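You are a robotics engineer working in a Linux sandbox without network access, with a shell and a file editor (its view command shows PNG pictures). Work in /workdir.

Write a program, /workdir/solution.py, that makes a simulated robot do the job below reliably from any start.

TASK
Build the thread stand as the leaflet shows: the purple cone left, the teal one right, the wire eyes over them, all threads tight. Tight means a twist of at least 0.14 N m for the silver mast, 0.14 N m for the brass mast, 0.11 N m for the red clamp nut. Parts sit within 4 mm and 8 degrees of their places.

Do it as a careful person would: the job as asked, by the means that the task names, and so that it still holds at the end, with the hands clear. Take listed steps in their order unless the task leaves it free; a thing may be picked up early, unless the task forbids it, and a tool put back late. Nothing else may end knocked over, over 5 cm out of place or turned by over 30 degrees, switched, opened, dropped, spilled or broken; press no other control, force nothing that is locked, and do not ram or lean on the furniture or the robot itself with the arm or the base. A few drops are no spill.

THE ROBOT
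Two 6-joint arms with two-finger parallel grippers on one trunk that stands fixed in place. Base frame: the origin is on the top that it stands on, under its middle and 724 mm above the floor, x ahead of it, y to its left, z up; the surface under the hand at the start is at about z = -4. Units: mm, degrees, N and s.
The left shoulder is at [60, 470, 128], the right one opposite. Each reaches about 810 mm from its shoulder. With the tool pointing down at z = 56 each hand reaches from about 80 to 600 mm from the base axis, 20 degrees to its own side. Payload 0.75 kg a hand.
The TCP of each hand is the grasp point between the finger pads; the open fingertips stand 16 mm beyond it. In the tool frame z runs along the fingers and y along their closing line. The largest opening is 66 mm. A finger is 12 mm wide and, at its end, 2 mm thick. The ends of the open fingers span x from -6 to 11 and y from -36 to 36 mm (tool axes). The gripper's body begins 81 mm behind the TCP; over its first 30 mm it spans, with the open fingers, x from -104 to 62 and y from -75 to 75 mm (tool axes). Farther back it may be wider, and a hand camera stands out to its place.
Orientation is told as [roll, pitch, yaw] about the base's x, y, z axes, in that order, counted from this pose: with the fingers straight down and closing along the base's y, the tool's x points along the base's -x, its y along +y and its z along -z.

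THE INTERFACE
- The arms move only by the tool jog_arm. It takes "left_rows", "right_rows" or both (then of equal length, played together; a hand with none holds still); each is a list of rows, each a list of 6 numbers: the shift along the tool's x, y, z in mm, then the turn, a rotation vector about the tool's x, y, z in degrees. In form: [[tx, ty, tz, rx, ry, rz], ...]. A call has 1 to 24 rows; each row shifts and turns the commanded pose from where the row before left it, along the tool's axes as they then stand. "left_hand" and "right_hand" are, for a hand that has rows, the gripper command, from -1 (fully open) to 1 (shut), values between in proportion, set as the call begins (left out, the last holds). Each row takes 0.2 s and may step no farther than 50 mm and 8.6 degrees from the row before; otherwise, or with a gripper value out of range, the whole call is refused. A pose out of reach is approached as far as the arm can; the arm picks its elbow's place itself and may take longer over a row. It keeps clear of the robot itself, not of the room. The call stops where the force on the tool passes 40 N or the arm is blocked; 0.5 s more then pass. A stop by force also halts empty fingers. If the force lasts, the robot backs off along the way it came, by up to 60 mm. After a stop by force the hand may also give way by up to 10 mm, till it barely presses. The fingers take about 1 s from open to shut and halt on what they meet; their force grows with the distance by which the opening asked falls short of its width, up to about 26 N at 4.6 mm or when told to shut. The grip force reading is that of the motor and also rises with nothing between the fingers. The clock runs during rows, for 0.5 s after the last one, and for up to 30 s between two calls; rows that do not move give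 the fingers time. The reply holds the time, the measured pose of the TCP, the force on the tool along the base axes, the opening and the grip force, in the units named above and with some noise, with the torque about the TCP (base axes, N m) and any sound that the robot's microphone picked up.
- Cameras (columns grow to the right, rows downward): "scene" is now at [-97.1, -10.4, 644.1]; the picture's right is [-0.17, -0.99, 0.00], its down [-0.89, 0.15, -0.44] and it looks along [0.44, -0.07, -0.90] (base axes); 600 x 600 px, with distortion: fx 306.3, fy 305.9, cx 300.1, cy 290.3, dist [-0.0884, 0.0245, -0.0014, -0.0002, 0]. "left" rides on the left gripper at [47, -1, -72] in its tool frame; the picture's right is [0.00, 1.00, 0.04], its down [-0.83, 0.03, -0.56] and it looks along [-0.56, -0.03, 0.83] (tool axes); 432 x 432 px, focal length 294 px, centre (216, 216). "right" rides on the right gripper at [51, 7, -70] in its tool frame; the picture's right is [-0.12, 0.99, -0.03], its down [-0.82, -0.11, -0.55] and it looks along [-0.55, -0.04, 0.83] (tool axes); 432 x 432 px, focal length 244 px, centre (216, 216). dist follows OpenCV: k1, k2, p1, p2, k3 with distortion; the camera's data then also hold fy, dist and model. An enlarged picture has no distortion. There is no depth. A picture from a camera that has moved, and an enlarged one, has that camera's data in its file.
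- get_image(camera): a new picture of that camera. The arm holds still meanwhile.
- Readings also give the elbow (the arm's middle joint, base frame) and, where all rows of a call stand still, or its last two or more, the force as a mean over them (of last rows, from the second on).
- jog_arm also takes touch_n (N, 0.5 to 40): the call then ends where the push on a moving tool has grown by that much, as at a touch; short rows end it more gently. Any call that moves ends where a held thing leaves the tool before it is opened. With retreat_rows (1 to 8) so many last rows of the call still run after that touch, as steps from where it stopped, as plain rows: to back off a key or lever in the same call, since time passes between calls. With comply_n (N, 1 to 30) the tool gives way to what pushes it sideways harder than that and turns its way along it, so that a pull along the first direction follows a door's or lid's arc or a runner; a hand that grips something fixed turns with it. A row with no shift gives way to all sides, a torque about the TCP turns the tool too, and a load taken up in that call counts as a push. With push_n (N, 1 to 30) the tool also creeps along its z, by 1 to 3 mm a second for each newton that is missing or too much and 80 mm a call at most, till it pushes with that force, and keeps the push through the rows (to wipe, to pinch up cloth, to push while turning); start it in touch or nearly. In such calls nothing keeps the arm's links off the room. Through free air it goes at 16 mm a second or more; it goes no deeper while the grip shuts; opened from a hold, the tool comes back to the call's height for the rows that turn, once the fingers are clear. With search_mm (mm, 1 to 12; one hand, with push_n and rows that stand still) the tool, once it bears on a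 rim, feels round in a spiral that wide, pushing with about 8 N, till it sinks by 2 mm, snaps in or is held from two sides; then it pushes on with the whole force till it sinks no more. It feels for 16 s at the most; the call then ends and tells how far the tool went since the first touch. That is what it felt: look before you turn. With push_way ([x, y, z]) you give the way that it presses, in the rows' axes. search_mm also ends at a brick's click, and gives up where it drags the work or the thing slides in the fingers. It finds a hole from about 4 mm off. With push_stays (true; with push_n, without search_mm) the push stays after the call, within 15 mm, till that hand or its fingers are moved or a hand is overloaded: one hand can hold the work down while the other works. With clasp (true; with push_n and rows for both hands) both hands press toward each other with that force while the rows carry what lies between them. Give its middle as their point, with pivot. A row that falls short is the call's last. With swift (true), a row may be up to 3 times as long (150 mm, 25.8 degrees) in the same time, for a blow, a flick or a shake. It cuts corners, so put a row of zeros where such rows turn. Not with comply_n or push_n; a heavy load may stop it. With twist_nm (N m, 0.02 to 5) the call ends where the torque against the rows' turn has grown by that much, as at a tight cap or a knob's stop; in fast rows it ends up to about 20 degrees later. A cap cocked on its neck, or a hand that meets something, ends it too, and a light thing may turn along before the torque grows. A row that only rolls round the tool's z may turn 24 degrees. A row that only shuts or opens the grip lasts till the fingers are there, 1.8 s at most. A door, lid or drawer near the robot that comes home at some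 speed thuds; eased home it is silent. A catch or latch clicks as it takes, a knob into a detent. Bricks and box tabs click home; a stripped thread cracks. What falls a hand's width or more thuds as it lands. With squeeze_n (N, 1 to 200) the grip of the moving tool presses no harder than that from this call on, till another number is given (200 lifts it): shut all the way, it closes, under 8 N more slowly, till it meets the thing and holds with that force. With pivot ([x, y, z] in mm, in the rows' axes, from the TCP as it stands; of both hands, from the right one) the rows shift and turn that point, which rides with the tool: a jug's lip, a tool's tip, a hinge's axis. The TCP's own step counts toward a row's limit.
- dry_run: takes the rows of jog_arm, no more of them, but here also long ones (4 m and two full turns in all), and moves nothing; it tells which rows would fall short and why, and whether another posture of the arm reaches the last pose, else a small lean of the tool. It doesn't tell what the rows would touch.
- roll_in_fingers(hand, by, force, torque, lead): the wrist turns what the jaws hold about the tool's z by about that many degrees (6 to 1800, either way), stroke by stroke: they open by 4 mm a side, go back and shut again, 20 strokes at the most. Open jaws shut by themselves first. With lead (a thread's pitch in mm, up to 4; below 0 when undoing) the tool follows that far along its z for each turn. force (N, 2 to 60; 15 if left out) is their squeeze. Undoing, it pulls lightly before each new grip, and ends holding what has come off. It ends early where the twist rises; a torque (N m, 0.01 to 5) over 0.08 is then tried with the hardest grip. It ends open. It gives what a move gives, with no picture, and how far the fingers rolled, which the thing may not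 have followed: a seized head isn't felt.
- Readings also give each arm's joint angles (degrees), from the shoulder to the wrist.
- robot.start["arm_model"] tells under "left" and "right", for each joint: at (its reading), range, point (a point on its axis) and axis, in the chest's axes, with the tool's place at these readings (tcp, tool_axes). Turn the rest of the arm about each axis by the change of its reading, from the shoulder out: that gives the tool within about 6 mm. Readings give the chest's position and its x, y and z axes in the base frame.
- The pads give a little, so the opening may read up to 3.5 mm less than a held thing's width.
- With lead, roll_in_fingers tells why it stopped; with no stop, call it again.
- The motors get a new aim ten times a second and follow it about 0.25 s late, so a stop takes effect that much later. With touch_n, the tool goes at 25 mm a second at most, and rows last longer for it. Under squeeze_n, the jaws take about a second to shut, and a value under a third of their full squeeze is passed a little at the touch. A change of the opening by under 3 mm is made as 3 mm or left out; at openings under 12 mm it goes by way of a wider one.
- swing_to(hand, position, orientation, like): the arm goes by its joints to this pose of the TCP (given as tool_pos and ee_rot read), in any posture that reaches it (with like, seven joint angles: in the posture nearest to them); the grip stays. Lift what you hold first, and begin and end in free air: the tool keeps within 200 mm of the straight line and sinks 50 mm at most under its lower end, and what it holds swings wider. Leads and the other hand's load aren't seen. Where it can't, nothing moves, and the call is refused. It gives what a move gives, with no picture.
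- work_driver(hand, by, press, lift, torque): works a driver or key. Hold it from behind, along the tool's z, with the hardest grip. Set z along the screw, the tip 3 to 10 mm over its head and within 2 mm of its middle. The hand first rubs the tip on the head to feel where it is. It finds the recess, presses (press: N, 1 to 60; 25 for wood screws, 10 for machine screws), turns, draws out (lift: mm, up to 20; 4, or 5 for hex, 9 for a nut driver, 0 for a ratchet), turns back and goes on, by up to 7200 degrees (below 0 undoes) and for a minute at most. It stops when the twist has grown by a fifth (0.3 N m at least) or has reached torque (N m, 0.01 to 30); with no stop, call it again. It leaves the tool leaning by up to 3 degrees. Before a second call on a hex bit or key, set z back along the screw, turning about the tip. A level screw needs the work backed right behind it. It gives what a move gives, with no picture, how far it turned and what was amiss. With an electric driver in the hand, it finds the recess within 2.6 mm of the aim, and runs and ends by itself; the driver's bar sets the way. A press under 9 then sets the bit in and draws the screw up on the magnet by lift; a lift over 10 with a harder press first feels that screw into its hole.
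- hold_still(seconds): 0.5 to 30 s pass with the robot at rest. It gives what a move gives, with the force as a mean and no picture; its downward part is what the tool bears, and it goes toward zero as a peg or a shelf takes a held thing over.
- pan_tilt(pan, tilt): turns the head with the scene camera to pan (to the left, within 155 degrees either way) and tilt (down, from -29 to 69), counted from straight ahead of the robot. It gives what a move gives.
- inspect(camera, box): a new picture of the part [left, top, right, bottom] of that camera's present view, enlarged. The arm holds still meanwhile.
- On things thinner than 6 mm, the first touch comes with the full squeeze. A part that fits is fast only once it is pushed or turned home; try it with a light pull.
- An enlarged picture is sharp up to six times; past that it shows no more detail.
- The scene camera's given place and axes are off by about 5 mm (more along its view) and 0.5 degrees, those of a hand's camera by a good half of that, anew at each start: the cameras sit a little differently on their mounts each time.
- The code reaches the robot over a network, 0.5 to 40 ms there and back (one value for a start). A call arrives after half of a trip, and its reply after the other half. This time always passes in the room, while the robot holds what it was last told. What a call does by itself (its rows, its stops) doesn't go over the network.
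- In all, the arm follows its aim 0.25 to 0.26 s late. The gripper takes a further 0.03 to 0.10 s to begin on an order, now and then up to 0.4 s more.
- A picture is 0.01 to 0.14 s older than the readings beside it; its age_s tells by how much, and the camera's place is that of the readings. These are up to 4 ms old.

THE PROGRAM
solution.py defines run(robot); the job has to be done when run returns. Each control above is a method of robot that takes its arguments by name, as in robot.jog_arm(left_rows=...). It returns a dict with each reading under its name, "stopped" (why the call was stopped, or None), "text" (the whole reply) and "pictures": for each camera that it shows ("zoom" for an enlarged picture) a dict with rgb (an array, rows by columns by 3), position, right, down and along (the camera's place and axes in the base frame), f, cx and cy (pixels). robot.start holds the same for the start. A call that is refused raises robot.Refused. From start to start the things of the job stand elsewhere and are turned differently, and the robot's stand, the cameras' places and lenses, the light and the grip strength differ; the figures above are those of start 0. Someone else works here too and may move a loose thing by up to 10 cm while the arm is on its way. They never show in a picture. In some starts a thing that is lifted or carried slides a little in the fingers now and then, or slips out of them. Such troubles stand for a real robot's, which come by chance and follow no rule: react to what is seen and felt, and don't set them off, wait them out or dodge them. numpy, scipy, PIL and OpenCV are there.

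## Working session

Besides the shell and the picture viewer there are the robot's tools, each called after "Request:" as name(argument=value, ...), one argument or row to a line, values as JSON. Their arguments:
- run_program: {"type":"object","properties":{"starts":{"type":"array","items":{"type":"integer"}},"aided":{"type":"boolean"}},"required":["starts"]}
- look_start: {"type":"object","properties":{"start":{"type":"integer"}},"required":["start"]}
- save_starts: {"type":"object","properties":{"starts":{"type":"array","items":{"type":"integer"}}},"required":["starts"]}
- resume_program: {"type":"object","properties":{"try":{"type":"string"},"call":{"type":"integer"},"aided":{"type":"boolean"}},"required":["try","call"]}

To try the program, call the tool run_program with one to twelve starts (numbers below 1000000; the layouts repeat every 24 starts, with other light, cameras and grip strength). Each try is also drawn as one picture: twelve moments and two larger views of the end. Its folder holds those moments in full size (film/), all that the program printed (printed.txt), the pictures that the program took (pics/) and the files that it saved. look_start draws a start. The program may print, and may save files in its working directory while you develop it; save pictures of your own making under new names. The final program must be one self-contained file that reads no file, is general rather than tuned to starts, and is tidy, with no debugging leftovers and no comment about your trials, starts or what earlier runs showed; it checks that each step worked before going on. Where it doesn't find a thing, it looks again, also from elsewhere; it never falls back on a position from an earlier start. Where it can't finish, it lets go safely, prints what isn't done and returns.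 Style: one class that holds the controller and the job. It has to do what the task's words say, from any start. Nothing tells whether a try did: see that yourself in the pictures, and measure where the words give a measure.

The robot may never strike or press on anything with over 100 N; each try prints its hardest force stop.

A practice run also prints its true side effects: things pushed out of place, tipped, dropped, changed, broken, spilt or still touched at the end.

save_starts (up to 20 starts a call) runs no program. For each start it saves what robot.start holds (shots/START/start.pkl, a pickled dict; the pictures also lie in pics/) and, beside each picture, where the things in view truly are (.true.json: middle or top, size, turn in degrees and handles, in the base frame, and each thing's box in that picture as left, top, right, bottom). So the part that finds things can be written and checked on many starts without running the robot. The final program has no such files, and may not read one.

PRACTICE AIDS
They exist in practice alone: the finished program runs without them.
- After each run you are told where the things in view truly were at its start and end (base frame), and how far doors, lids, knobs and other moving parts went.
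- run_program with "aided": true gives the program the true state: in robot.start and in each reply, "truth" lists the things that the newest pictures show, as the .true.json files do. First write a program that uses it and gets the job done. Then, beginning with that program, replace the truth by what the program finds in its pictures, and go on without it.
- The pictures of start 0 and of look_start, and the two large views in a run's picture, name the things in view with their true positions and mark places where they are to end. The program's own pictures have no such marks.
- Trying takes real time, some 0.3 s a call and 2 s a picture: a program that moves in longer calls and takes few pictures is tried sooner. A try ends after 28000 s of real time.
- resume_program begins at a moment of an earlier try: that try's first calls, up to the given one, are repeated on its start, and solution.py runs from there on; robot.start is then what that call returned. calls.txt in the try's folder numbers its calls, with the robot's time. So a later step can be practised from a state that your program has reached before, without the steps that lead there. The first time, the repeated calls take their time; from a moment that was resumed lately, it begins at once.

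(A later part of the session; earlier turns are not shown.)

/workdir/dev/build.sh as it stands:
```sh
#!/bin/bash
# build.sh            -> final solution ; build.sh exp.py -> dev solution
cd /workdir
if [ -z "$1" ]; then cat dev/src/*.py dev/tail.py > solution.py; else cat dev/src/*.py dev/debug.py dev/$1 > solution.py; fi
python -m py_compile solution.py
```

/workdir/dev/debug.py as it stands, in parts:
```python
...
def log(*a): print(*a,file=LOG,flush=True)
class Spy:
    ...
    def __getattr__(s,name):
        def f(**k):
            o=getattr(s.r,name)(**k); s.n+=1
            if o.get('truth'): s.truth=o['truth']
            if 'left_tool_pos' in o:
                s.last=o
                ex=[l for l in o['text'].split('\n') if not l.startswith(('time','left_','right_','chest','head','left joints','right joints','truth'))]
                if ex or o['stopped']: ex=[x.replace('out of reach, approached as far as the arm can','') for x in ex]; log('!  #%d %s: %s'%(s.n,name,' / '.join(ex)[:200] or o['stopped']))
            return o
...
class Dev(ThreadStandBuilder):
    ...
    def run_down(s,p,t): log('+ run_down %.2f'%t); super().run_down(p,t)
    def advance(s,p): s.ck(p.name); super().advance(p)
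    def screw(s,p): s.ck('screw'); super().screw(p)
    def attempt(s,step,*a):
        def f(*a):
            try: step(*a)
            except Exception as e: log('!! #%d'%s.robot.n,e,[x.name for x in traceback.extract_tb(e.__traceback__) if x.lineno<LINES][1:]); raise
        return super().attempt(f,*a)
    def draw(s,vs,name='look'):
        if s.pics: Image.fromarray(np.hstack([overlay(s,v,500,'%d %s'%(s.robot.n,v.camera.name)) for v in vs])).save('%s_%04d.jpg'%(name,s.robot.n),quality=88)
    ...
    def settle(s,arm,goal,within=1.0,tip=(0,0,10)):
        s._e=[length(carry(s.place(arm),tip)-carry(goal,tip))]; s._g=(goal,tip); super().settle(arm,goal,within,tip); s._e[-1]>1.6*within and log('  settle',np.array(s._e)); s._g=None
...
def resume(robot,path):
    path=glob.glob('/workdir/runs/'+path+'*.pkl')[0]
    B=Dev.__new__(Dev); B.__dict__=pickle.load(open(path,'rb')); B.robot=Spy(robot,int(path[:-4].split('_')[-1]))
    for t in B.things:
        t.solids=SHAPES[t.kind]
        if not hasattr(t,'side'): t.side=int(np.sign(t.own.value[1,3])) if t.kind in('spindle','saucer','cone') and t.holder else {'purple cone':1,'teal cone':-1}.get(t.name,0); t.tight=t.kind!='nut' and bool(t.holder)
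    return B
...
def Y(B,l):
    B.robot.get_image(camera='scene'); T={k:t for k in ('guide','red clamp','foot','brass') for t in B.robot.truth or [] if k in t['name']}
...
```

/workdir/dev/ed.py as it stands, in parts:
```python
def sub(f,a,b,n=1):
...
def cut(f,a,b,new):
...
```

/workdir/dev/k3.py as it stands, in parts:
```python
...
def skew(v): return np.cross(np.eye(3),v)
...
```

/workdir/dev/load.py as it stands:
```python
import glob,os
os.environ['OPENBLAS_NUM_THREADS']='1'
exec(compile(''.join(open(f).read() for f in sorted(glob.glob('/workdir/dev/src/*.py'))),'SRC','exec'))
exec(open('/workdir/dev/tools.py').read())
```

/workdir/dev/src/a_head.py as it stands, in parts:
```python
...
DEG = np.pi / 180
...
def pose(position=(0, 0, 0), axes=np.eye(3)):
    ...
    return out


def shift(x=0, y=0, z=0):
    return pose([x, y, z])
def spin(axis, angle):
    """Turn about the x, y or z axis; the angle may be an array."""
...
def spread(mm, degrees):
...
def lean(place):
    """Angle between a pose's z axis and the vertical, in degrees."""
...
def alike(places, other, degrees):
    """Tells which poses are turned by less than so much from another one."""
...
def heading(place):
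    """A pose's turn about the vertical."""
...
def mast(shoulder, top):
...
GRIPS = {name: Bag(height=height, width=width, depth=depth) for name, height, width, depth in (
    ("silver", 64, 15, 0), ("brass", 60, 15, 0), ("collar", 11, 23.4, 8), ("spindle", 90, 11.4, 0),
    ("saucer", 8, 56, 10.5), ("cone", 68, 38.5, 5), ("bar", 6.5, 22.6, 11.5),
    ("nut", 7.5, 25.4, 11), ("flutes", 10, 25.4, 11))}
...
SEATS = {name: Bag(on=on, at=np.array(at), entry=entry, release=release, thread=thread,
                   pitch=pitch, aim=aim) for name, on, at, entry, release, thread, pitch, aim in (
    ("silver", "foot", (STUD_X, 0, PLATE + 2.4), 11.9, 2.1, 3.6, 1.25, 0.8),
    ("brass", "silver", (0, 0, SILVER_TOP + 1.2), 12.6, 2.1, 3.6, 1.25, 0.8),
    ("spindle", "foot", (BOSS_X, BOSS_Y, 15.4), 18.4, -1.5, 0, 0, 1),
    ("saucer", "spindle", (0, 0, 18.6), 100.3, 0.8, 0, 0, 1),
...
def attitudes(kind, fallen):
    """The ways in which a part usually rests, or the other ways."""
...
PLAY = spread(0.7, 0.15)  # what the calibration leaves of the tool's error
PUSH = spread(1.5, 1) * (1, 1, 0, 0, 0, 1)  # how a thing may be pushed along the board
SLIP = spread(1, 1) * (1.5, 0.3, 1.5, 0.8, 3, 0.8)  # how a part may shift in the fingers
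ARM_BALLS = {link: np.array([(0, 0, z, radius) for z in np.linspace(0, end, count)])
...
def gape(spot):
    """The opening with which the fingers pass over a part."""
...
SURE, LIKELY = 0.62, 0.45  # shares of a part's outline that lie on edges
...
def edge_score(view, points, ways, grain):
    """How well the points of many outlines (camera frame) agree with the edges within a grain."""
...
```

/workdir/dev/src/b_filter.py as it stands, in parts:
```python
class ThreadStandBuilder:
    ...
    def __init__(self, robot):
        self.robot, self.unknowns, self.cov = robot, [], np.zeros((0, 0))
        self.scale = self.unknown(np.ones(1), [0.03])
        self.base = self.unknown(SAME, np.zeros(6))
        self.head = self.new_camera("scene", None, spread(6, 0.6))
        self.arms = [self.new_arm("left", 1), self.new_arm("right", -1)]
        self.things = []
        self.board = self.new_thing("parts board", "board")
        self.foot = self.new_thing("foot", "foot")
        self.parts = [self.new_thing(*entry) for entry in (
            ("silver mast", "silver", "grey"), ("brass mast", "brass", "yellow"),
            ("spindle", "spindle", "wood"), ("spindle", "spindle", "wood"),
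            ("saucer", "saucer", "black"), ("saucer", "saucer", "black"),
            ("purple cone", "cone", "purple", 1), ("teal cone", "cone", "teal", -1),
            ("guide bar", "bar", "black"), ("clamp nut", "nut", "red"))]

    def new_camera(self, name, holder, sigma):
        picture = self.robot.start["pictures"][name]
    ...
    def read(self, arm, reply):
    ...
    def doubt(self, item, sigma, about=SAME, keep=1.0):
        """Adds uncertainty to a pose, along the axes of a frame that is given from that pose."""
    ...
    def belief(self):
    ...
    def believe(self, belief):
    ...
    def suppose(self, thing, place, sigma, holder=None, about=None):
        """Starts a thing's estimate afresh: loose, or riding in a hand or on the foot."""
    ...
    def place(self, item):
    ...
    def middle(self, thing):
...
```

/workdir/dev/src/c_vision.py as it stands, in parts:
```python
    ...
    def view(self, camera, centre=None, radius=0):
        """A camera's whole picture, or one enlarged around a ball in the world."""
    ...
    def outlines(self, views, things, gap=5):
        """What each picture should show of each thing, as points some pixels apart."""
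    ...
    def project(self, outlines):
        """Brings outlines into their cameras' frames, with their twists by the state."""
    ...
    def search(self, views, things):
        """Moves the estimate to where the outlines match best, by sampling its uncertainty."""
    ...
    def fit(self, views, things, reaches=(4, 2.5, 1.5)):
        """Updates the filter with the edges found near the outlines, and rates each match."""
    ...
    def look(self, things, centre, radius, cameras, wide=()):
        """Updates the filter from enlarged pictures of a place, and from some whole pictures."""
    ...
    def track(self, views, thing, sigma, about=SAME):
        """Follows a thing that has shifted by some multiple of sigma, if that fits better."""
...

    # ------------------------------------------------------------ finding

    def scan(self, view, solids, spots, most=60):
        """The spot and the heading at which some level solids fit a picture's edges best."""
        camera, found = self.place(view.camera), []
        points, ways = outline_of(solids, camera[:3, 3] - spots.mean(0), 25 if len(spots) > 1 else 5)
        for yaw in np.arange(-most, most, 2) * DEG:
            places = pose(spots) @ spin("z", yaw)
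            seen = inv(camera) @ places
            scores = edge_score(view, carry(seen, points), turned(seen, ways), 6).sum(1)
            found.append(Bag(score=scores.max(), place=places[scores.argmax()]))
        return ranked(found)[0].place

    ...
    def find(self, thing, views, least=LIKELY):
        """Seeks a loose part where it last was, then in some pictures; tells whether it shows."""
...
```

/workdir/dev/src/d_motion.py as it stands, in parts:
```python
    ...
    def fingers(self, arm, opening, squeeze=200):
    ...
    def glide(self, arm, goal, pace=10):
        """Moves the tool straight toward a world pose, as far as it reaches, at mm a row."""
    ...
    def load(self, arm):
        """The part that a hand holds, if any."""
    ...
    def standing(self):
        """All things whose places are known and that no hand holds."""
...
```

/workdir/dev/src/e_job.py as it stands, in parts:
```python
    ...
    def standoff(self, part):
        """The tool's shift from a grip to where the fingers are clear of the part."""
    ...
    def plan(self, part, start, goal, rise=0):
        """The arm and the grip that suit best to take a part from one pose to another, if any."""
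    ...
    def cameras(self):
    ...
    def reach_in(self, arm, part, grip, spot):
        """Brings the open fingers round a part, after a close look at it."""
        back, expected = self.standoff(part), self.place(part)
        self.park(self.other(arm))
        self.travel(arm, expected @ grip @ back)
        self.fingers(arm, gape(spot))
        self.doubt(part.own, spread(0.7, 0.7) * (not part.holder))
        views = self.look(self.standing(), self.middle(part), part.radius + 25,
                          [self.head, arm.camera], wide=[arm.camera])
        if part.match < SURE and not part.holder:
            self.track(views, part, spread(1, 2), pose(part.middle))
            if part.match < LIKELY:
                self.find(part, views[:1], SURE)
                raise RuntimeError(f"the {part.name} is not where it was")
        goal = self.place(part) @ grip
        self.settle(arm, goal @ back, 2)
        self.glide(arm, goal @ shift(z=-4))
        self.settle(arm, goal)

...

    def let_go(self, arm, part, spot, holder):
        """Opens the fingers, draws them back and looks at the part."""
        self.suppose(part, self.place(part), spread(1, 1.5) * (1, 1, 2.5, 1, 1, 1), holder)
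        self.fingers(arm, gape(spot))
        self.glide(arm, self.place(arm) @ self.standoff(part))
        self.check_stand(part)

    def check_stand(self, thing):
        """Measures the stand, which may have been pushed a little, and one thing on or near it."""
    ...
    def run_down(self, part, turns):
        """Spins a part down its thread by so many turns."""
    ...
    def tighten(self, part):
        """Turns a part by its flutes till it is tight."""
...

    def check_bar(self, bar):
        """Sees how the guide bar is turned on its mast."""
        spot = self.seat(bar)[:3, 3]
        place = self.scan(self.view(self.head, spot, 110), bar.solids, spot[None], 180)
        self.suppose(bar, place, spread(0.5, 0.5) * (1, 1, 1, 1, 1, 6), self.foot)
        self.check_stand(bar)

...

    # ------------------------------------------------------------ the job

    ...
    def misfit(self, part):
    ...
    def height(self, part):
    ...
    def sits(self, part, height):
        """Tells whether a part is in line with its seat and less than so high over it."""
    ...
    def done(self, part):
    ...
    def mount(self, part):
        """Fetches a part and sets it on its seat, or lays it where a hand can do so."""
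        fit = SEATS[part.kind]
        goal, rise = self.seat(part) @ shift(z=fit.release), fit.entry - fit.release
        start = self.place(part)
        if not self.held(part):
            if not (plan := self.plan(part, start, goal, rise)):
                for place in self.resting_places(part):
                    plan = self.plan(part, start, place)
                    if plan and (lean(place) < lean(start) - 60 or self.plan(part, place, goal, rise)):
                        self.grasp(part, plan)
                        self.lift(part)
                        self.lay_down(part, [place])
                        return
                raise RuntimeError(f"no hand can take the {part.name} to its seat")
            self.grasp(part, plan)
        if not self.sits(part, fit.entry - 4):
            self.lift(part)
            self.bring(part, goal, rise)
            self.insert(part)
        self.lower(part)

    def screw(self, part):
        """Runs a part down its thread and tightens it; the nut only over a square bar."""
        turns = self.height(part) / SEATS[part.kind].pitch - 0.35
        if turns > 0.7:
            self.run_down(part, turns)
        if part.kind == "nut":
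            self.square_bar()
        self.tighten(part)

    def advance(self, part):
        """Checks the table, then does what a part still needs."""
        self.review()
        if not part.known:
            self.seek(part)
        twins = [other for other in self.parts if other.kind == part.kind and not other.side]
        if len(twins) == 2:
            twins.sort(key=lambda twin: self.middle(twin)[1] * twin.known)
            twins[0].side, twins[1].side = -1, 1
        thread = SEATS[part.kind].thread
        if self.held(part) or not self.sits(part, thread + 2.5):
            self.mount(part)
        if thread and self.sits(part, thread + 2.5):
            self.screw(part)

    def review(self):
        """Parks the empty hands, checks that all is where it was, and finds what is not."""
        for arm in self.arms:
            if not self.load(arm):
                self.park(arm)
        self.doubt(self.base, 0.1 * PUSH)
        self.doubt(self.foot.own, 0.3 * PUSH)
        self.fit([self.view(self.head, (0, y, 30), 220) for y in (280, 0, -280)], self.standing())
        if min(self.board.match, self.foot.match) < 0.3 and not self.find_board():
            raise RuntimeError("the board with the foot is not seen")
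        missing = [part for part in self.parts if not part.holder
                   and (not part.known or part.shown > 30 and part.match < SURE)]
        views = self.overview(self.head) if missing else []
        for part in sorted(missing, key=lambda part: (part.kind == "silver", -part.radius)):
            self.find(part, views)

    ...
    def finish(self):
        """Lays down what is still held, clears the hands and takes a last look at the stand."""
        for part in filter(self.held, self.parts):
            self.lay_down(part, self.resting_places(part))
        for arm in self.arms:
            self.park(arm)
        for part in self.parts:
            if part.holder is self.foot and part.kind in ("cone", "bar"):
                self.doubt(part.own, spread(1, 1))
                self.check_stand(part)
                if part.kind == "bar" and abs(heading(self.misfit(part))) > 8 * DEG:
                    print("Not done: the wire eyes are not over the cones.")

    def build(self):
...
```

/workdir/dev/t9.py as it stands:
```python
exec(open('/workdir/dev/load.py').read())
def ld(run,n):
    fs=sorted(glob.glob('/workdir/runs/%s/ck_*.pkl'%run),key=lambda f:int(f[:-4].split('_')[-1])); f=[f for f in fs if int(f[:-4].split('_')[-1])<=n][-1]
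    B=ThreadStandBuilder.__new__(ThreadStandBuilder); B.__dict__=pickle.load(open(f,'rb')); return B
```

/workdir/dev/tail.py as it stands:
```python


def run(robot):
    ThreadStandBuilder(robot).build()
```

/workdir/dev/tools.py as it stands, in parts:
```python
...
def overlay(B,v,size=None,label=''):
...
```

```bash
cd /workdir && cat >> dev/t9.py <<'E'
import json
class Replay:
    def __init__(s,run): s.run=run
    def pic(s):
        f=glob.glob('/workdir/runs/%s/pics/%03d_*.json'%(s.run,s.n))[0]; p=json.load(open(f)); p['rgb']=np.array(Image.open(f[:-4]+'png').convert('RGB')); return p
    def get_image(s,camera): return {'pictures':{camera:s.pic()}}
def rv(B,run,*pairs):
    B.robot=Replay(run); out=[]
    for n,c in pairs:
        B.robot.n=n; out.append(B.view({'s':B.head,'l':B.arms[0].camera,'r':B.arms[1].camera}[c]))
    return out
def show(B,vs,size=400): return np.hstack([overlay(B,v,size) for v in vs])
E
cat > dev/t10.py <<'E'
exec(open('/workdir/dev/t9.py').read())
run='024_start30'; B=ld(run,920); nut=B.parts[-1]; B.arms[0].opening=43
vs=rv(B,run,(932,'l'),(933,'s'),(934,'l'))
B.doubt(B.arms[0].play,PLAY,keep=0); B.doubt(nut.own,spread(.7,.7))
B.search(vs,B.standing()); B.fit(vs,B.standing()); print(nut.match,B.middle(nut),B.place(nut)[:3,2])
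ims=[show(B,vs[1:])]
b=B.belief(); t=time.time()
for turn in attitudes('nut',False)+attitudes('nut',True):
    B.believe(b); m=B.middle(nut)
    B.suppose(nut,pose(m)@turn@pose(-nut.middle),spread(3,12),about=pose(m))
    B.fit(vs[1:],[nut],(5,3)); B.fit(vs[1:],[nut],(2.5,1.5))
    print(turn[:3,2].round(2),'%.2f'%nut.match,nut.shown,B.middle(nut),np.round(B.place(nut)[:3,2]*100))
print(time.time()-t)
E
python dev/t10.py
```

```text
Traceback (most recent call last):
  File "/workdir/dev/t10.py", line 3, in <module>
    vs=rv(B,run,(932,'l'),(933,'s'),(934,'l'))
  File "<string>", line 14, in rv
  File "SRC", line 712, in view
  File "<string>", line 10, in get_image
  File "<string>", line 9, in pic
IndexError: list index out of range
```

```bash
cd /workdir && ls runs/024_start30/pics | grep json | sort -n | tr '\n' ' ' | sed 's/.json//g' | cut -c1-500; echo; ls runs/024_start30/pics | grep json | sort -n | tail -3; head -12 runs/024_start30/calls.txt; awk '{c[$4]++} $1==932||$1==1278{for(k in c) printf "%s=%d ",k,c[k]; print ""}' runs/024_start30/calls.txt
```

```text
000_left 000_right 000_scene 007_zoom 008_zoom 009_zoom 010_zoom 011_zoom 012_zoom 013_zoom 014_zoom 015_zoom 016_zoom 017_zoom 018_zoom 019_zoom 020_zoom 021_zoom 022_zoom 024_zoom 025_zoom 026_zoom 027_zoom 028_zoom 029_zoom 030_zoom 032_zoom 033_zoom 034_zoom 035_zoom 036_zoom 037_zoom 039_zoom 040_left 041_right 044_left 045_zoom 047_left 048_zoom 051_left 052_zoom 056_left 057_zoom 059_left 060_zoom 064_right 065_zoom 068_right 069_zoom 071_right 072_zoom 076_right 077_zoom 080_right 081_zo

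1336_zoom.json
1337_zoom.json
1338_zoom.json
1 2.8 s jog_arm
2 6.5 s jog_arm
3 9.1 s jog_arm
4 12.8 s jog_arm
5 12.9 s inspect
6 15.3 s inspect
7 15.3 s inspect
8 15.4 s inspect
9 15.6 s inspect
10 15.6 s inspect
11 15.7 s inspect
12 15.8 s inspect
get_image=27 inspect=329 jog_arm=553 dry_run=23 
get_image=30 inspect=420 jog_arm=801 dry_run=27 
```

```bash
cd /workdir && python - <<'E'
s=open('dev/t9.py').read()
s=s.replace("""    def __init__(s,run): s.run=run
""","""    def __init__(s,run):
        d='/workdir/runs/'+run; fs=sorted(glob.glob(d+'/pics/*.json'),key=lambda f:int(os.path.basename(f).split('_')[0])); fs=[f for f in fs if 'true' not in f][3:]
        s.f=dict(zip([int(l.split()[0]) for l in open(d+'/calls.txt') if l.split()[3] in('inspect','get_image')],fs))
""").replace("f=glob.glob('/workdir/runs/%s/pics/%03d_*.json'%(s.run,s.n))[0];","f=s.f[s.n];")
open('dev/t9.py','w').write(s)
E
python dev/t10.py
```

```text
0.5494552192619279 [148.2 127.8   1.4] [ 0.4 -0.9 -0.3]
[0. 0. 1.] 0.56 316 [148.1 128.5   2.2] [22.  2. 98.]
[0.5 0.  0.9] 0.80 292 [148.  128.7   3.3] [48.  1. 88.]
[0.4 0.2 0.9] 0.64 297 [147.9 128.8   3.2] [45. 10. 89.]
[0.2 0.4 0.9] 0.56 315 [147.8 128.4   2.3] [30. 26. 92.]
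[0.  0.5 0.9] 0.42 318 [147.5 128.8   3.3] [12. 38. 92.]
[-0.2  0.4  0.9] 0.37 341 [148.5 128.6   2.5] [-27.  35.  90.]
[-0.4  0.2  0.9] 0.34 340 [148.7 128.3   2.1] [-40.  19.  90.]
[-0.5  0.   0.9] 0.31 334 [147.6 127.8   1.1] [-54. -11.  84.]
[-0.4 -0.2  0.9] 0.29 317 [146.8 127.8   1.6] [-50. -29.  82.]
[-0.2 -0.4  0.9] 0.32 308 [147.1 127.5   1.7] [-44. -38.  81.]
[-0.  -0.5  0.9] 0.26 296 [148.4 127.9   1.2] [ -4. -42.  91.]
[ 0.2 -0.4  0.9] 0.56 287 [148.1 128.7   3.2] [ 38. -22.  90.]
[ 0.4 -0.2  0.9] 0.80 291 [148.  128.5   3.1] [48. -1. 88.]
[1. 0. 0.] 0.35 260 [147.7 128.4   2.7] [100.   4.  -7.]
[0.9 0.5 0. ] 0.20 262 [148.4 128.    2.2] [83. 56.  1.]
[0.5 0.9 0. ] 0.37 276 [148.5 128.7   0. ] [42. 90. 13.]
[0. 1. 0.] 0.33 273 [147.4 127.5  -0.9] [ -7. 100.   6.]
[-0.5  0.9  0. ] 0.38 293 [146.7 129.8   1.3] [-60.  78.  16.]
[-0.9  0.5  0. ] 0.48 284 [146.9 128.   -0.4] [-86.  50.  12.]
[-1.  0.  0.] 0.32 290 [147.3 128.8   0.1] [-100.    0.    6.]
[-0.9 -0.5  0. ] 0.26 258 [146.7 128.5   2.9] [-89. -45.   3.]
[-0.5 -0.9  0. ] 0.37 291 [146.8 128.1   2. ] [-45. -89. -11.]
[-0. -1.  0.] 0.39 288 [148.  127.5   1.7] [  -8. -100.   -0.]
[ 0.5 -0.9  0. ] 0.52 241 [148.2 127.8   1.3] [ 46. -85. -24.]
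[ 0.9 -0.5  0. ] 0.56 254 [147.8 128.7   2.8] [ 90. -44.  -6.]
[ 0.  0. -1.] 0.62 240 [146.8 128.5  -0. ] [-36.  -5. -93.]
1.0991065502166748
```

```bash
cd /workdir && python - <<'E'
exec(open('dev/ed.py').read())
sub('c','''    # ------------------------------------------------------------ finding
''','''    def reconsider(self, views, thing):
        """Gives a loose part the attitude that fits some pictures best."""
        before, middle = self.belief(), pose(self.middle(thing))
        best = Bag(score=thing.match + 0.04, match=thing.match, belief=before)
        for turn in attitudes(thing.kind, False) + attitudes(thing.kind, True):
            self.suppose(thing, middle @ turn @ pose(-thing.middle), spread(3, 12), about=middle)
            self.fit(views, [thing], (5, 3))
            self.fit(views, [thing], (2.5, 1.5))
            if thing.shown > 60 and thing.match > best.score:
                best = Bag(score=thing.match, match=thing.match, belief=self.belief())
            self.believe(before)
        self.believe(best.belief)
        thing.match = best.match

    # ------------------------------------------------------------ finding
''')
sub('c','''    def scan(self, view, solids, spots, most=60):''','''    def scan(self, view, solids, spots):''')
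sub('c','''spots.mean(0), 25 if len(spots) > 1 else 5)
        for yaw in np.arange(-most, most, 2) * DEG:''','''spots.mean(0), 25)
        for yaw in np.arange(-60, 60, 2) * DEG:''')
sub('e','''        if part.match < SURE and not part.holder:
            self.track(views, part, spread(1, 2), pose(part.middle))
            if part.match < LIKELY:
                self.find(part, views[:1], SURE)
                raise RuntimeError(f"the {part.name} is not where it was")
''','''        if part.match < SURE + 0.08 and not part.holder:
            self.track(views, part, spread(1, 2), pose(part.middle))
            if part.kind in ("nut", "saucer"):
                self.reconsider(views[1:], part)
            if part.match < LIKELY:
                self.find(part, views[:1], SURE)
                raise RuntimeError(f"the {part.name} is not where it was")
            if not alike(self.place(part), expected, 15):
                raise RuntimeError(f"the {part.name} does not lie as it seemed to")
''')
cut('e','''    def check_bar(self, bar):''','''    # ------------------------------------------------------------ the job''','''    def skew(self):
        """Sees by how many degrees the guide bar is turned on its mast."""
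        bar, seat = self.bar, self.seat(self.bar)

        def agreement(place):
            self.suppose(bar, place, HINGE, self.foot)
            self.project(outlines := self.outlines(views, [bar]))
            return sum(edge_score(outline.view, outline.local[None], outline.along[None], 2).sum()
                       for outline in outlines)

        self.suppose(bar, seat, HINGE, self.foot)
        views = self.look(self.standing(), seat[:3, 3], 110, self.cameras())
        if bar.match < SURE:
            places = seat @ spin("z", np.arange(0, 360, 2) * DEG)
            self.suppose(bar, max(places, key=agreement), HINGE, self.foot)
            self.fit(views, [bar])
        if bar.match < 0.35:
            self.suppose(bar, seat, HINGE, self.foot)
            raise RuntimeError(f"the {bar.name} is not seen on its mast")
        return heading(self.misfit(bar)) / DEG

    def square_bar(self, nut):
        """Turns the guide bar back over the cones if it has been brushed aside."""
        bar = self.bar
        for _ in range(14):
            if abs(skew := self.skew()) < 2 + nut.tight:
                return
            start, nut.tight = self.place(bar), False
            goal = start @ spin("z", -np.clip(skew, -18, 18) * DEG)
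            for end in (shift(y=68), shift(y=-68)):
                if plan := self.plan(bar, start @ end, goal @ end):
                    break
            else:
                raise RuntimeError(f"no hand can turn the {bar.name}")
            self.reach_in(plan.arm, bar, end @ plan.grip, GRIPS["bar"])
            self.fingers(plan.arm, 0, 8)
            self.glide(plan.arm, goal @ end @ plan.grip, 3)
            self.settle(plan.arm, goal @ end @ plan.grip)
            self.withdraw(plan.arm, bar, GRIPS["bar"])
            self.check_stand(self.foot)
        raise RuntimeError(f"the {bar.name} does not stay over the cones")

''')
sub('e','''    def let_go(self, arm, part, spot, holder):
        """Opens the fingers, draws them back and looks at the part."""
        self.suppose(part, self.place(part), spread(1, 1.5) * (1, 1, 2.5, 1, 1, 1), holder)
        self.fingers(arm, gape(spot))
        self.glide(arm, self.place(arm) @ self.standoff(part))
''','''    def withdraw(self, arm, part, spot):
        self.fingers(arm, gape(spot))
        self.glide(arm, self.place(arm) @ self.standoff(part))

    def let_go(self, arm, part, spot, holder):
        """Opens the fingers, draws them back and looks at the part."""
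        self.suppose(part, self.place(part), spread(1, 1.5) * (1, 1, 2.5, 1, 1, 1), holder)
        self.withdraw(arm, part, spot)
''')
cut('e','''        turns = self.height(part) / SEATS[part.kind].pitch - 0.35''','''    def advance(self, part):''','''        for _ in range(5):
            if part.kind == "nut":
                self.square_bar(part)
            if part.tight:
                break
            turns = self.height(part) / SEATS[part.kind].pitch - 0.35
            if turns > 1.2:
                self.run_down(part, turns)
            else:
                self.tighten(part)

''')
sub('e','''        for part in self.parts:
            if part.holder is self.foot and part.kind in ("cone", "bar"):
                self.doubt(part.own, spread(1, 1))
                self.check_stand(part)
                if part.kind == "bar" and abs(heading(self.misfit(part))) > 8 * DEG:
                    print("Not done: the wire eyes are not over the cones.")
''','''        for part in self.parts:
            if part.holder is self.foot and part.kind == "cone":
                self.doubt(part.own, spread(1, 1))
                self.check_stand(part)
        if self.bar.holder is self.foot and abs(self.skew()) > 8:
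            print("Not done: the wire eyes are not over the cones.")
''')
sub('b','''("clamp nut", "nut", "red"))]
''','''("clamp nut", "nut", "red"))]
        self.bar = self.parts[-2]
''')
sub('a','''SLIP = spread''','''HINGE = spread(0.5, 0.5) * (1, 1, 1, 1, 1, 4)  # how the guide bar may sit on its mast
SLIP = spread''')
E
cat dev/ed.py; sed -n '/def skew/,/def support/p' dev/src/e_job.py | tail -8; sed -n '/def screw/,/def advance/p' dev/src/e_job.py
```

```text
def sub(f,a,b,n=1):
    f=F(f); s=open(f).read(); assert s.count(a)>=1,(f,a); assert n==0 or s.count(a)==n,(f,a,s.count(a)); open(f,'w').write(s.replace(a,b))
def cut(f,a,b,new):
    f=F(f); s=open(f).read(); i=s.index(a); j=s.index(b,i) if b else len(s); open(f,'w').write(s[:i]+new+s[j:])
def F(f):
    import glob
    return glob.glob('/workdir/dev/src/%s_*.py'%f)[0] if len(f)==1 else f
            self.settle(plan.arm, goal @ end @ plan.grip)
            self.withdraw(plan.arm, bar, GRIPS["bar"])
            self.check_stand(self.foot)
        raise RuntimeError(f"the {bar.name} does not stay over the cones")

    # ------------------------------------------------------------ the job

    def support(self, part):
    def screw(self, part):
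        """Runs a part down its thread and tightens it; the nut only over a square bar."""
        for _ in range(5):
            if part.kind == "nut":
                self.square_bar(part)
            if part.tight:
                break
            turns = self.height(part) / SEATS[part.kind].pitch - 0.35
            if turns > 1.2:
                self.run_down(part, turns)
            else:
                self.tighten(part)

    def advance(self, part):
```

```bash
cd /workdir && python - <<'E'
exec(open('dev/ed.py').read())
sub('e','''        for _ in range(5):
            if part.kind == "nut":
                self.square_bar(part)
            if part.tight:
                break
            turns = self.height(part) / SEATS[part.kind].pitch - 0.35
''','''        fit = SEATS[part.kind]
        for _ in range(5):
            if part.kind == "nut":
                self.square_bar(part)
            if part.tight or not self.sits(part, fit.thread + 2.5):
                break
            turns = self.height(part) / fit.pitch - 0.35
''')
sub('e','''        missing = [part for part in self.parts if not part.holder
                   and (not part.known or part.shown > 30 and part.match < SURE)]
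''','''        missing = [part for part in self.parts if not part.holder and (
            not part.known or part.shown > 30 and part.match < (LIKELY if part.tried else SURE))]
''')
sub('dev/debug.py','''    for t in B.things:
        t.solids''','''    B.bar=B.parts[-2]
    for t in B.things:
        t.solids''')
sub('dev/debug.py','''    def advance(s,p):''','''    def skew(s): r=super().skew(); log('+' if abs(r)<2 else '! ','#%d skew %.1f %d%%'%(s.robot.n,r,100*s.bar.match)); return r
    def reconsider(s,vs,t):
        m=t.match; super().reconsider(vs,t)
        if t.match!=m: log('!  #%d reconsider'%s.robot.n,t.name,'%d->%d%%'%(100*m,100*t.match),'lean %.0f'%lean(s.place(t))); s.draw(vs,'recon')
    def advance(s,p):''')
E
cat > dev/x7.py <<'E'
def run(robot):
    B=resume(robot,'024_start27/ck_1297'); nut=B.parts[-1]
    Y(B,'before'); B.attempt(B.advance,nut); Y(B,'after'); B.attempt(B.finish); log([p.name for p in B.parts if not B.done(p)])
E
dev/build.sh x7.py
```

```text
(no output)
```

Request:
resume_program(
  try="024_start27",
  call=1297,
  aided=true,
)

```text
start 27: the program ran to its end; ended at 2178 s after 629 calls; force stops 1, the hardest at 40 N; side effects: none; picture: runs/025_start27/film.png
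truly, at the start (base frame, mm): thread guide bar middle [126.0, -18.0, 9.0], turned 96.0 degrees; wooden spindle middle [109.0, 149.0, 63.0], turned 112.0 degrees; cone saucer middle [187.0, 152.0, 10.0], turned -102.0 degrees; purple serger cone middle [288.0, 209.0, 54.0], turned 111.0 degrees; wooden spindle middle [134.0, -197.0, 63.0], turned 145.0 degrees; cone saucer middle [189.0, -333.0, 10.0], turned 106.0 degrees; teal serger cone middle [295.0, -323.0, 54.0], turned -93.0 degrees; silver mast middle [290.0, -183.0, 62.0], turned 44.0 degrees; brass mast middle [269.0, 160.0, 63.0], turned -72.0 degrees; red clamp nut middle [209.0, -196.0, 12.0], turned -170.0 degrees; leaflet middle [486.0, -354.0, 124.0], turned -84.0 degrees; thread stand foot middle [254.0, -15.0, 20.0], turned -86.0 degrees; thread stand parts board middle [208.0, -18.0, 7.0], turned -86.0 degrees; iron heat dial middle [706.0, 23.0, 227.0], turned to 0.0 degrees (shut 0.0, open 270.0); iron middle [705.0, 38.0, 224.0], turned -86.0 degrees; ironing board middle [727.0, -271.0, -290.0], turned -86.0 degrees
truly, at the end (base frame, mm): thread guide bar middle [330.0, -54.0, 224.0], turned -175.0 degrees; wooden spindle middle [323.0, 4.0, 78.0], turned 58.0 degrees; cone saucer middle [323.0, 4.0, 44.0], turned -169.0 degrees; purple serger cone middle [323.0, 3.0, 92.0], turned 21.0 degrees; cone saucer middle [247.0, -84.0, 44.0], turned -173.0 degrees; teal serger cone middle [248.0, -83.0, 92.0], turned -78.0 degrees; silver mast middle [331.0, -81.0, 77.0], turned -162.0 degrees; brass mast middle [331.0, -81.0, 182.0], turned -22.0 degrees; red clamp nut middle [331.0, -81.0, 239.0], turned 95.0 degrees; leaflet middle [486.0, -354.0, 124.0], turned -84.0 degrees; orange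 t-shirt middle [278.0, -681.0, 17.0], its own corners (two of the hem, then the upper outer ends) [[296.0, -687.0, -7.0], [258.0, -631.0, -7.0], [234.0, -597.0, -3.0], [349.0, -748.0, -8.0]], the middle of its top edge [269.0, -566.0, -7.0], 24% lying open; thread stand foot middle [304.0, -57.0, 20.0], turned -131.0 degrees
truly, parts that move: iron heat dial turns from 0 (shut) to 270 (open) degrees: 0 at the start, 0 to 0 on the way, 0 at the end
Mishap: the guide bar is not seen on its mast.
Mishap: the purple cone is not seen where it should be.
```

```bash
cd /workdir && grep -vE "look |settle" runs/025_start27/log.txt | cut -c1-200 | head -70
```

```text
before bar -110.0 nut -163.0 [290.0, -16.0, 240.0] brass 65.0 foot -88.0 0
== clamp nut #1298 t=1520 cpu=1
!  #1315 find guide bar scene False 39% [ 39.  28. 219.] lean 0 
== screw #1315 t=1528 cpu=17
!  #1318 skew -22.0 84%
+ plan guide bar left tilt 12 cost 3.4
+ #1346 FOOT [45.9 -2.6 -1.7]
!  #1349 skew -4.7 81%
+ plan guide bar left tilt 12 cost 2.9
+ #1372 FOOT [45.9 -2.7 -1.7]
+ #1375 skew -0.4 85%
== tighten #1375 t=1594 cpu=27
+ arc clamp nut right tilt 10 deg 135.0
 w25.1 T6 F10, w25.1 T12 F11, w25.1 T9 F11, w25.1 T8 F11, w25.1 T5 F9, w25.1 T8 F9, w25.1 T9 F11, w25.1 T12 F9, w25.1 T14 F6, w25.1 T15 F6, w24.4 T2 F6, w23.5 T8 F1, w23.4 T16 F2, w23.2 T24 F8, w23.4 
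+ #1426 STAND clamp nut at [-0.1 -0.1  0.6] tilt [-0.3 -0.2] foot [45.8 -2.8 -1.6] 78%
+ tighten clamp nut True n 18 w [23.2 23.4 23.4 23.4 23.8] T [24 28 28 28 29] median 12
!  #1429 skew -88.7 78%
+ plan guide bar right tilt 36 cost 9.5
+ #1460 FOOT [45.9 -2.5 -1.7]
!  #1463 skew -72.0 80%
+ plan guide bar right tilt 36 cost 10.5
+ #1500 FOOT [46.  -2.4 -1.6]
!  #1503 skew -55.7 77%
+ plan guide bar right tilt 24 cost 8.0
+ #1541 FOOT [47.9 -4.2 -3.3]
!  #1544 skew -17.5 85%
+ refused
+ plan guide bar left tilt 36 cost 5.8
+ #1582 FOOT [47.9 -4.1 -3.3]
+ #1585 skew -0.5 84%
== tighten #1585 t=1813 cpu=55
+ arc clamp nut right tilt 20 deg 157.5
 w23.7 T6 F8, w23.7 T12 F10, w23.7 T6 F10, w23.7 T10 F9, w23.7 T6 F8, w23.5 T5 F8, w23.5 T8 F8, w23.5 T14 F7, w23.5 T19 F7, w23.5 T25 F7, w23.5 T26 F4, w23.5 T26 F5, w23.7 T27 F6, w23.9 T27 F6, w24.5 
+ #1641 STAND clamp nut at [-0.1 -0.1  0.6] tilt [-0.2 -0. ] foot [47.8 -4.2 -3.3] 78%
+ tighten clamp nut True n 15 w [23.5 23.5 23.7 23.9 24.5] T [27 27 27 27 23] median 14
!  #1644 skew -69.5 82%
+ plan guide bar right tilt 24 cost 8.4
+ #1683 FOOT [49.1 -5.6 -4.5]
!  #1686 skew -28.8 86%
+ plan guide bar left tilt 24 cost 4.9
+ #1715 FOOT [49.1 -5.5 -4.6]
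!  #1718 skew -11.3 80%
+ plan guide bar left tilt 12 cost 3.2
+ #1743 FOOT [49.1 -5.5 -4.6]
+ #1746 skew -0.0 84%
== tighten #1746 t=1981 cpu=78
+ arc clamp nut right tilt 20 deg 157.5
 w24.9 T11 F11, w24.9 T5 F11, w24.9 T9 F11, w24.9 T6 F12, w24.9 T7 F10, w24.9 T13 F11, w25.1 T17 F9, w25.1 T15 F7, w24.4 T7 F7, w23.7 T1 F3, w23.5 T18 F1, w23.5 T22 F4, w23.9 T23 F7, w24.2 T21 F8,
+ #1795 STAND clamp nut at [-0.2  0.1  0.5] tilt [-0.4 -0. ] foot [49.1 -5.5 -4.5] 79%
+ tighten clamp nut True n 14 w [23.7 23.5 23.5 23.9 24.2] T [ 2 18 22 24 21] median 12
!  #1798 skew -59.0 85%
+ plan guide bar right tilt 24 cost 6.4
!  #1823 jog_arm: stops so far: 1, the hardest at 40 N / stopped in row 2 (right hand): the force on the tool passed its limit at 40 N (the readings are from after the stop); the commanded pose is now
!  #1824 jog_arm: stops so far: 1, the hardest at 40 N
!  #1825 jog_arm: stops so far: 1, the hardest at 40 N
!  #1826 jog_arm: stops so far: 1, the hardest at 40 N
!  #1827 jog_arm: stops so far: 1, the hardest at 40 N
!  #1828 jog_arm: stops so far: 1, the hardest at 40 N
!  #1829 jog_arm: stops so far: 1, the hardest at 40 N
+ #1835 FOOT [49.6 -5.4 -4.1]
!  #1838 skew -44.3 85%
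+ plan guide bar right tilt 24 cost 6.4
!  #1840 jog_arm: stops so far: 1, the hardest at 40 N
!  #1841 jog_arm: stops so far: 1, the hardest at 40 N
!  #1845 jog_arm: stops so far: 1, the hardest at 40 N
!  #1846 jog_arm: stops so far: 1, the hardest at 40 N
!  #1847 jog_arm: stops so far: 1, the hardest at 40 N
!  #1848 jog_arm: stops so far: 1, the hardest at 40 N
!  #1849 jog_arm: stops so far: 1, the hardest at 40 N
!  #1850 jog_arm: stops so far: 1, the hardest at 40 N
```

```bash
cd /workdir && ls runs/024_start27/ck_* | tr '\n' ' ' | sed 's#runs/024_start27/##g'; cat > dev/x8.py <<'E'
def Z(B,l):
    B.robot.get_image(camera='scene'); T={k:t for k in ('foot','silver','brass') for t in B.robot.truth or [] if k in t['name']}
    log('Z',l,'silver-foot',(T['silver']['yaw']-T['foot']['yaw'])%360,'brass-foot',(T['brass']['yaw']-T['foot']['yaw'])%360,T['brass'])
def run(robot):
    B=resume(robot,'024_start27/ck_463'); br=B.parts[1]
    Z(B,'before'); B.tighten(br); Z(B,'after'); B.tighten(br); Z(B,'after2')
E
dev/build.sh x8.py
```

```text
ck_1006.pkl ck_1185.pkl ck_119.pkl ck_1201.pkl ck_1297.pkl ck_1314.pkl ck_1321.pkl ck_1335.pkl ck_1342.pkl ck_1355.pkl ck_1362.pkl ck_1376.pkl ck_1383.pkl ck_1397.pkl ck_1404.pkl ck_1419.pkl ck_1426.pkl ck_1440.pkl ck_162.pkl ck_226.pkl ck_338.pkl ck_393.pkl ck_463.pkl ck_516.pkl ck_617.pkl ck_679.pkl ck_68.pkl ck_743.pkl ck_810.pkl ck_863.pkl ck_937.pkl 
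```

Request:
resume_program(
  try="024_start27",
  call=463,
  aided=true,
)

```text
start 27: the program ran to its end; ended at 601 s after 55 calls; force stops 0; side effects: none; picture: runs/026_start27/film.png
truly, at the start (base frame, mm): thread guide bar middle [126.0, -18.0, 9.0], turned 96.0 degrees; wooden spindle middle [109.0, 149.0, 63.0], turned 112.0 degrees; cone saucer middle [187.0, 152.0, 10.0], turned -102.0 degrees; purple serger cone middle [288.0, 209.0, 54.0], turned 111.0 degrees; wooden spindle middle [134.0, -197.0, 63.0], turned 145.0 degrees; cone saucer middle [189.0, -333.0, 10.0], turned 106.0 degrees; teal serger cone middle [295.0, -323.0, 54.0], turned -93.0 degrees; silver mast middle [290.0, -183.0, 62.0], turned 44.0 degrees; brass mast middle [269.0, 160.0, 63.0], turned -72.0 degrees; red clamp nut middle [209.0, -196.0, 12.0], turned -170.0 degrees; leaflet middle [486.0, -354.0, 124.0], turned -84.0 degrees; thread stand foot middle [254.0, -15.0, 20.0], turned -86.0 degrees; thread stand parts board middle [208.0, -18.0, 7.0], turned -86.0 degrees; iron heat dial middle [706.0, 23.0, 227.0], turned to 0.0 degrees (shut 0.0, open 270.0); iron middle [705.0, 38.0, 224.0], turned -86.0 degrees; ironing board middle [727.0, -271.0, -290.0], turned -86.0 degrees
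truly, at the end (base frame, mm): thread guide bar middle [126.0, -18.0, 9.0], turned 96.0 degrees; wooden spindle middle [109.0, 148.0, 63.0], turned 112.0 degrees; cone saucer middle [187.0, 151.0, 10.0], turned -102.0 degrees; purple serger cone middle [287.0, 209.0, 54.0], turned 111.0 degrees; wooden spindle middle [134.0, -197.0, 63.0], turned 145.0 degrees; cone saucer middle [189.0, -333.0, 10.0], turned 106.0 degrees; teal serger cone middle [295.0, -324.0, 54.0], turned -93.0 degrees; silver mast middle [290.0, -16.0, 77.0], turned -122.0 degrees; brass mast middle [290.0, -16.0, 182.0], turned -2.0 degrees; red clamp nut middle [209.0, -196.0, 12.0], turned -170.0 degrees; thread stand foot middle [254.0, -17.0, 20.0], turned -88.0 degrees; thread stand parts board middle [208.0, -18.0, 7.0], turned -86.0 degrees; leaflet middle [486.0, -354.0, 124.0], turned -84.0 degrees; iron heat dial middle [706.0, 23.0, 227.0], turned to 0.0 degrees (shut 0.0, open 270.0); iron middle [705.0, 38.0, 224.0], turned -86.0 degrees
truly, parts that move: iron heat dial turns from 0 (shut) to 270 (open) degrees: 0 at the start, 0 to 0 on the way, 0 at the end
```

```bash
cd /workdir && grep -vE "look |settle" runs/026_start27/log.txt | cut -c1-500 | head -70
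```

```text
Z before silver-foot 326.0 brass-foot 86.0 {'name': 'brass mast', 'centre': [290.0, -16.0, 182.0], 'size': [24.0, 24.0, 119.0], 'yaw': -2.0, 'tilt': 0, 'foot_top_z': [122.0, 242.0]}
== tighten #464 t=545 cpu=1
+ arc brass mast right tilt 28 deg 225.0
 w22.5 T33 F8, w23.2 T28 F8,
+ #490 STAND brass mast at [ 0.  -0.1 -0.2] tilt [-0.1  0. ] foot [46.  -2.7 -1.6] 85%
+ tighten brass mast True n 2 w [22.5 23.2] T [33 28] median 30
Z after silver-foot 326.0 brass-foot 86.0 {'name': 'brass mast', 'centre': [290.0, -16.0, 182.0], 'size': [24.0, 24.0, 119.0], 'yaw': -2.0, 'tilt': 0, 'foot_top_z': [122.0, 242.0]}
== tighten #491 t=572 cpu=2
+ arc brass mast right tilt 28 deg 225.0
 w22.5 T37 F8, w23.2 T32 F9,
+ #517 STAND brass mast at [ 0.  -0.1 -0.2] tilt [-0.1  0. ] foot [46.  -2.7 -1.6] 85%
+ tighten brass mast True n 2 w [22.5 23.2] T [37 32] median 34
Z after2 silver-foot 326.0 brass-foot 86.0 {'name': 'brass mast', 'centre': [290.0, -16.0, 182.0], 'size': [24.0, 24.0, 119.0], 'yaw': -2.0, 'tilt': 0, 'foot_top_z': [122.0, 242.0]}
```

```bash
cd /workdir && sed -i "s/'head','left joints'/'head','stops so far','left joints'/" dev/debug.py; sed -n '/#1798 skew/,$p' runs/025_start27/log.txt | grep -v "stops so far: 1, the hardest at 40 N$" | cut -c1-170 | head -40; cd runs/025_start27; python -c "
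from PIL import Image
import numpy as np,glob
fs=[f for f in sorted(glob.glob('look_18*'))]; print(fs)
ims=[np.array(Image.open(f).resize((990,330))) for f in [fs[0],fs[3],fs[4],fs[5]]]
Image.fromarray(np.vstack(ims)).save('/tmp/a.jpg')"
```

```text
!  #1798 skew -59.0 85%
+ plan guide bar right tilt 24 cost 6.4
  #1804 look boa 99%/225 sil 83%/133 bra 90%/118 con 97%/148 con 96%/167 bar 91%/735 nut 84%/297 | arms 0.1 0.5
  settle [8.  7.3 6.  6.  5.3 5.  4.9 4.4 4.5 4.3 4.2]
!  #1823 jog_arm: stops so far: 1, the hardest at 40 N / stopped in row 2 (right hand): the force on the tool passed its limit at 40 N (the readings are from after the st
  settle [13.3 11.6  8.   5.7  5.5  3.8  5.1  6.   6.4  6.1  6. ]
  #1832 look boa 92%/410 foo 78%/541 sil 81%/245 bra 85%/192 sau 88%/190 sau 80%/297 con 86%/475 con 90%/366 bar 6%/364 nut 91%/64 | arms 0.2 0.2
  #1835 look boa 92%/412 foo 80%/540 sil 80%/243 bra 82%/170 sau 91%/188 sau 79%/297 con 88%/472 con 88%/353 bar 6%/341 nut 93%/63 | arms 0.1 0.1
+ #1835 FOOT [49.6 -5.4 -4.1]
  #1838 look boa 95%/140 sil 82%/135 bra 86%/250 con 89%/156 con 89%/247 bar 6%/878 nut 78%/283 | arms 0.0 0.1
!  #1838 skew -44.3 85%
+ plan guide bar right tilt 24 cost 6.4
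  #1844 look boa 95%/279 sil 83%/129 bra 88%/132 con 93%/157 con 94%/178 bar 90%/735 nut 80%/269 | arms 0.0 0.4
  settle [8.4 6.9 5.8 5.8 5.7 5.1 5.2 5.  4.8 5.  4.9]
  settle [7.7 6.9 6.4 6.5 6.6 6.2 5.6 5.3 5.2 4.7 4.6]
  #1875 look boa 90%/428 foo 81%/546 sil 82%/244 bra 88%/206 sau 89%/189 sau 80%/300 con 88%/493 con 90%/363 bar 5%/295 nut 86%/94 | arms 0.3 0.2
  #1878 look boa 90%/431 foo 79%/546 sil 81%/242 bra 85%/176 sau 89%/188 sau 80%/299 con 88%/491 con 90%/351 bar 4%/259 nut 90%/96 | arms 0.1 0.2
+ #1878 FOOT [50.  -5.2 -3.8]
  #1881 look boa 97%/153 sil 85%/134 bra 88%/250 con 90%/173 con 89%/250 bar 9%/801 nut 73%/269 | arms 0.1 0.1
!  #1881 skew -25.2 82%
+ refused
+ plan guide bar left tilt 36 cost 6.2
  #1891 look boa 75%/640 foo 3%/112 sil 5%/168 bra 5%/263 sau 1%/100 con 1%/272 con 18%/306 bar 5%/751 nut 10%/294 | arms 1.8 0.1
  #1911 look boa 68%/406 foo 6%/615 d14 sil 6%/276 d13 bra 3%/297 d13 sau 67%/372 d16 sau 1%/208 d12 con 5%/434 d12 con 88%/549 d16 bar 9%/396 d13 nut 17%/97 d13 | arms 0
!  #1911 weak foot 6%
  #1914 look boa 68%/406 foo 4%/617 sil 6%/275 bra 1%/281 sau 69%/374 sau 1%/210 con 5%/430 con 89%/557 bar 9%/394 nut 18%/99 | arms 0.1 0.1
+ #1914 FOOT [ 62.2 -11.3  -1.8]
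  #1917 look boa 66%/298 sil 4%/152 bra 2%/321 sau 49%/67 con 5%/200 con 87%/316 bar 13%/965 d1 nut 13%/312 | arms 0.1 0.1
!! #1917 the guide bar is not seen on its mast ['screw', 'square_bar', 'skew']
after bar -175.0 nut 95.0 [331.0, -81.0, 239.0] brass -22.0 foot -131.0 0
  #1923 look boa 56%/387 foo 3%/831 d2 sil 9%/350 d2 bra 7%/286 d2 sau 71%/334 sau 2%/353 d3 con 9%/597 d2 con 89%/548 bar 3%/182 d2 | arms 0.4 0.4
!  #1923 weak foot 3%
  #1926 look boa 71%/218 foo 0%/416 sil 10%/390 bra 7%/286 sau 64%/128 sau 2%/479 con 9%/818 con 92%/438 bar 0%/70 | arms 0.3 0.2
!  #1926 weak purple cone 9%
!! #1926 the purple cone is not seen where it should be ['check_stand']
['purple cone', 'clamp nut']
['look_1804.jpg', 'look_1832.jpg', 'look_1835.jpg', 'look_1838.jpg', 'look_1844.jpg', 'look_1875.jpg', 'look_1878.jpg', 'look_1881.jpg', 'look_1891.jpg']
```

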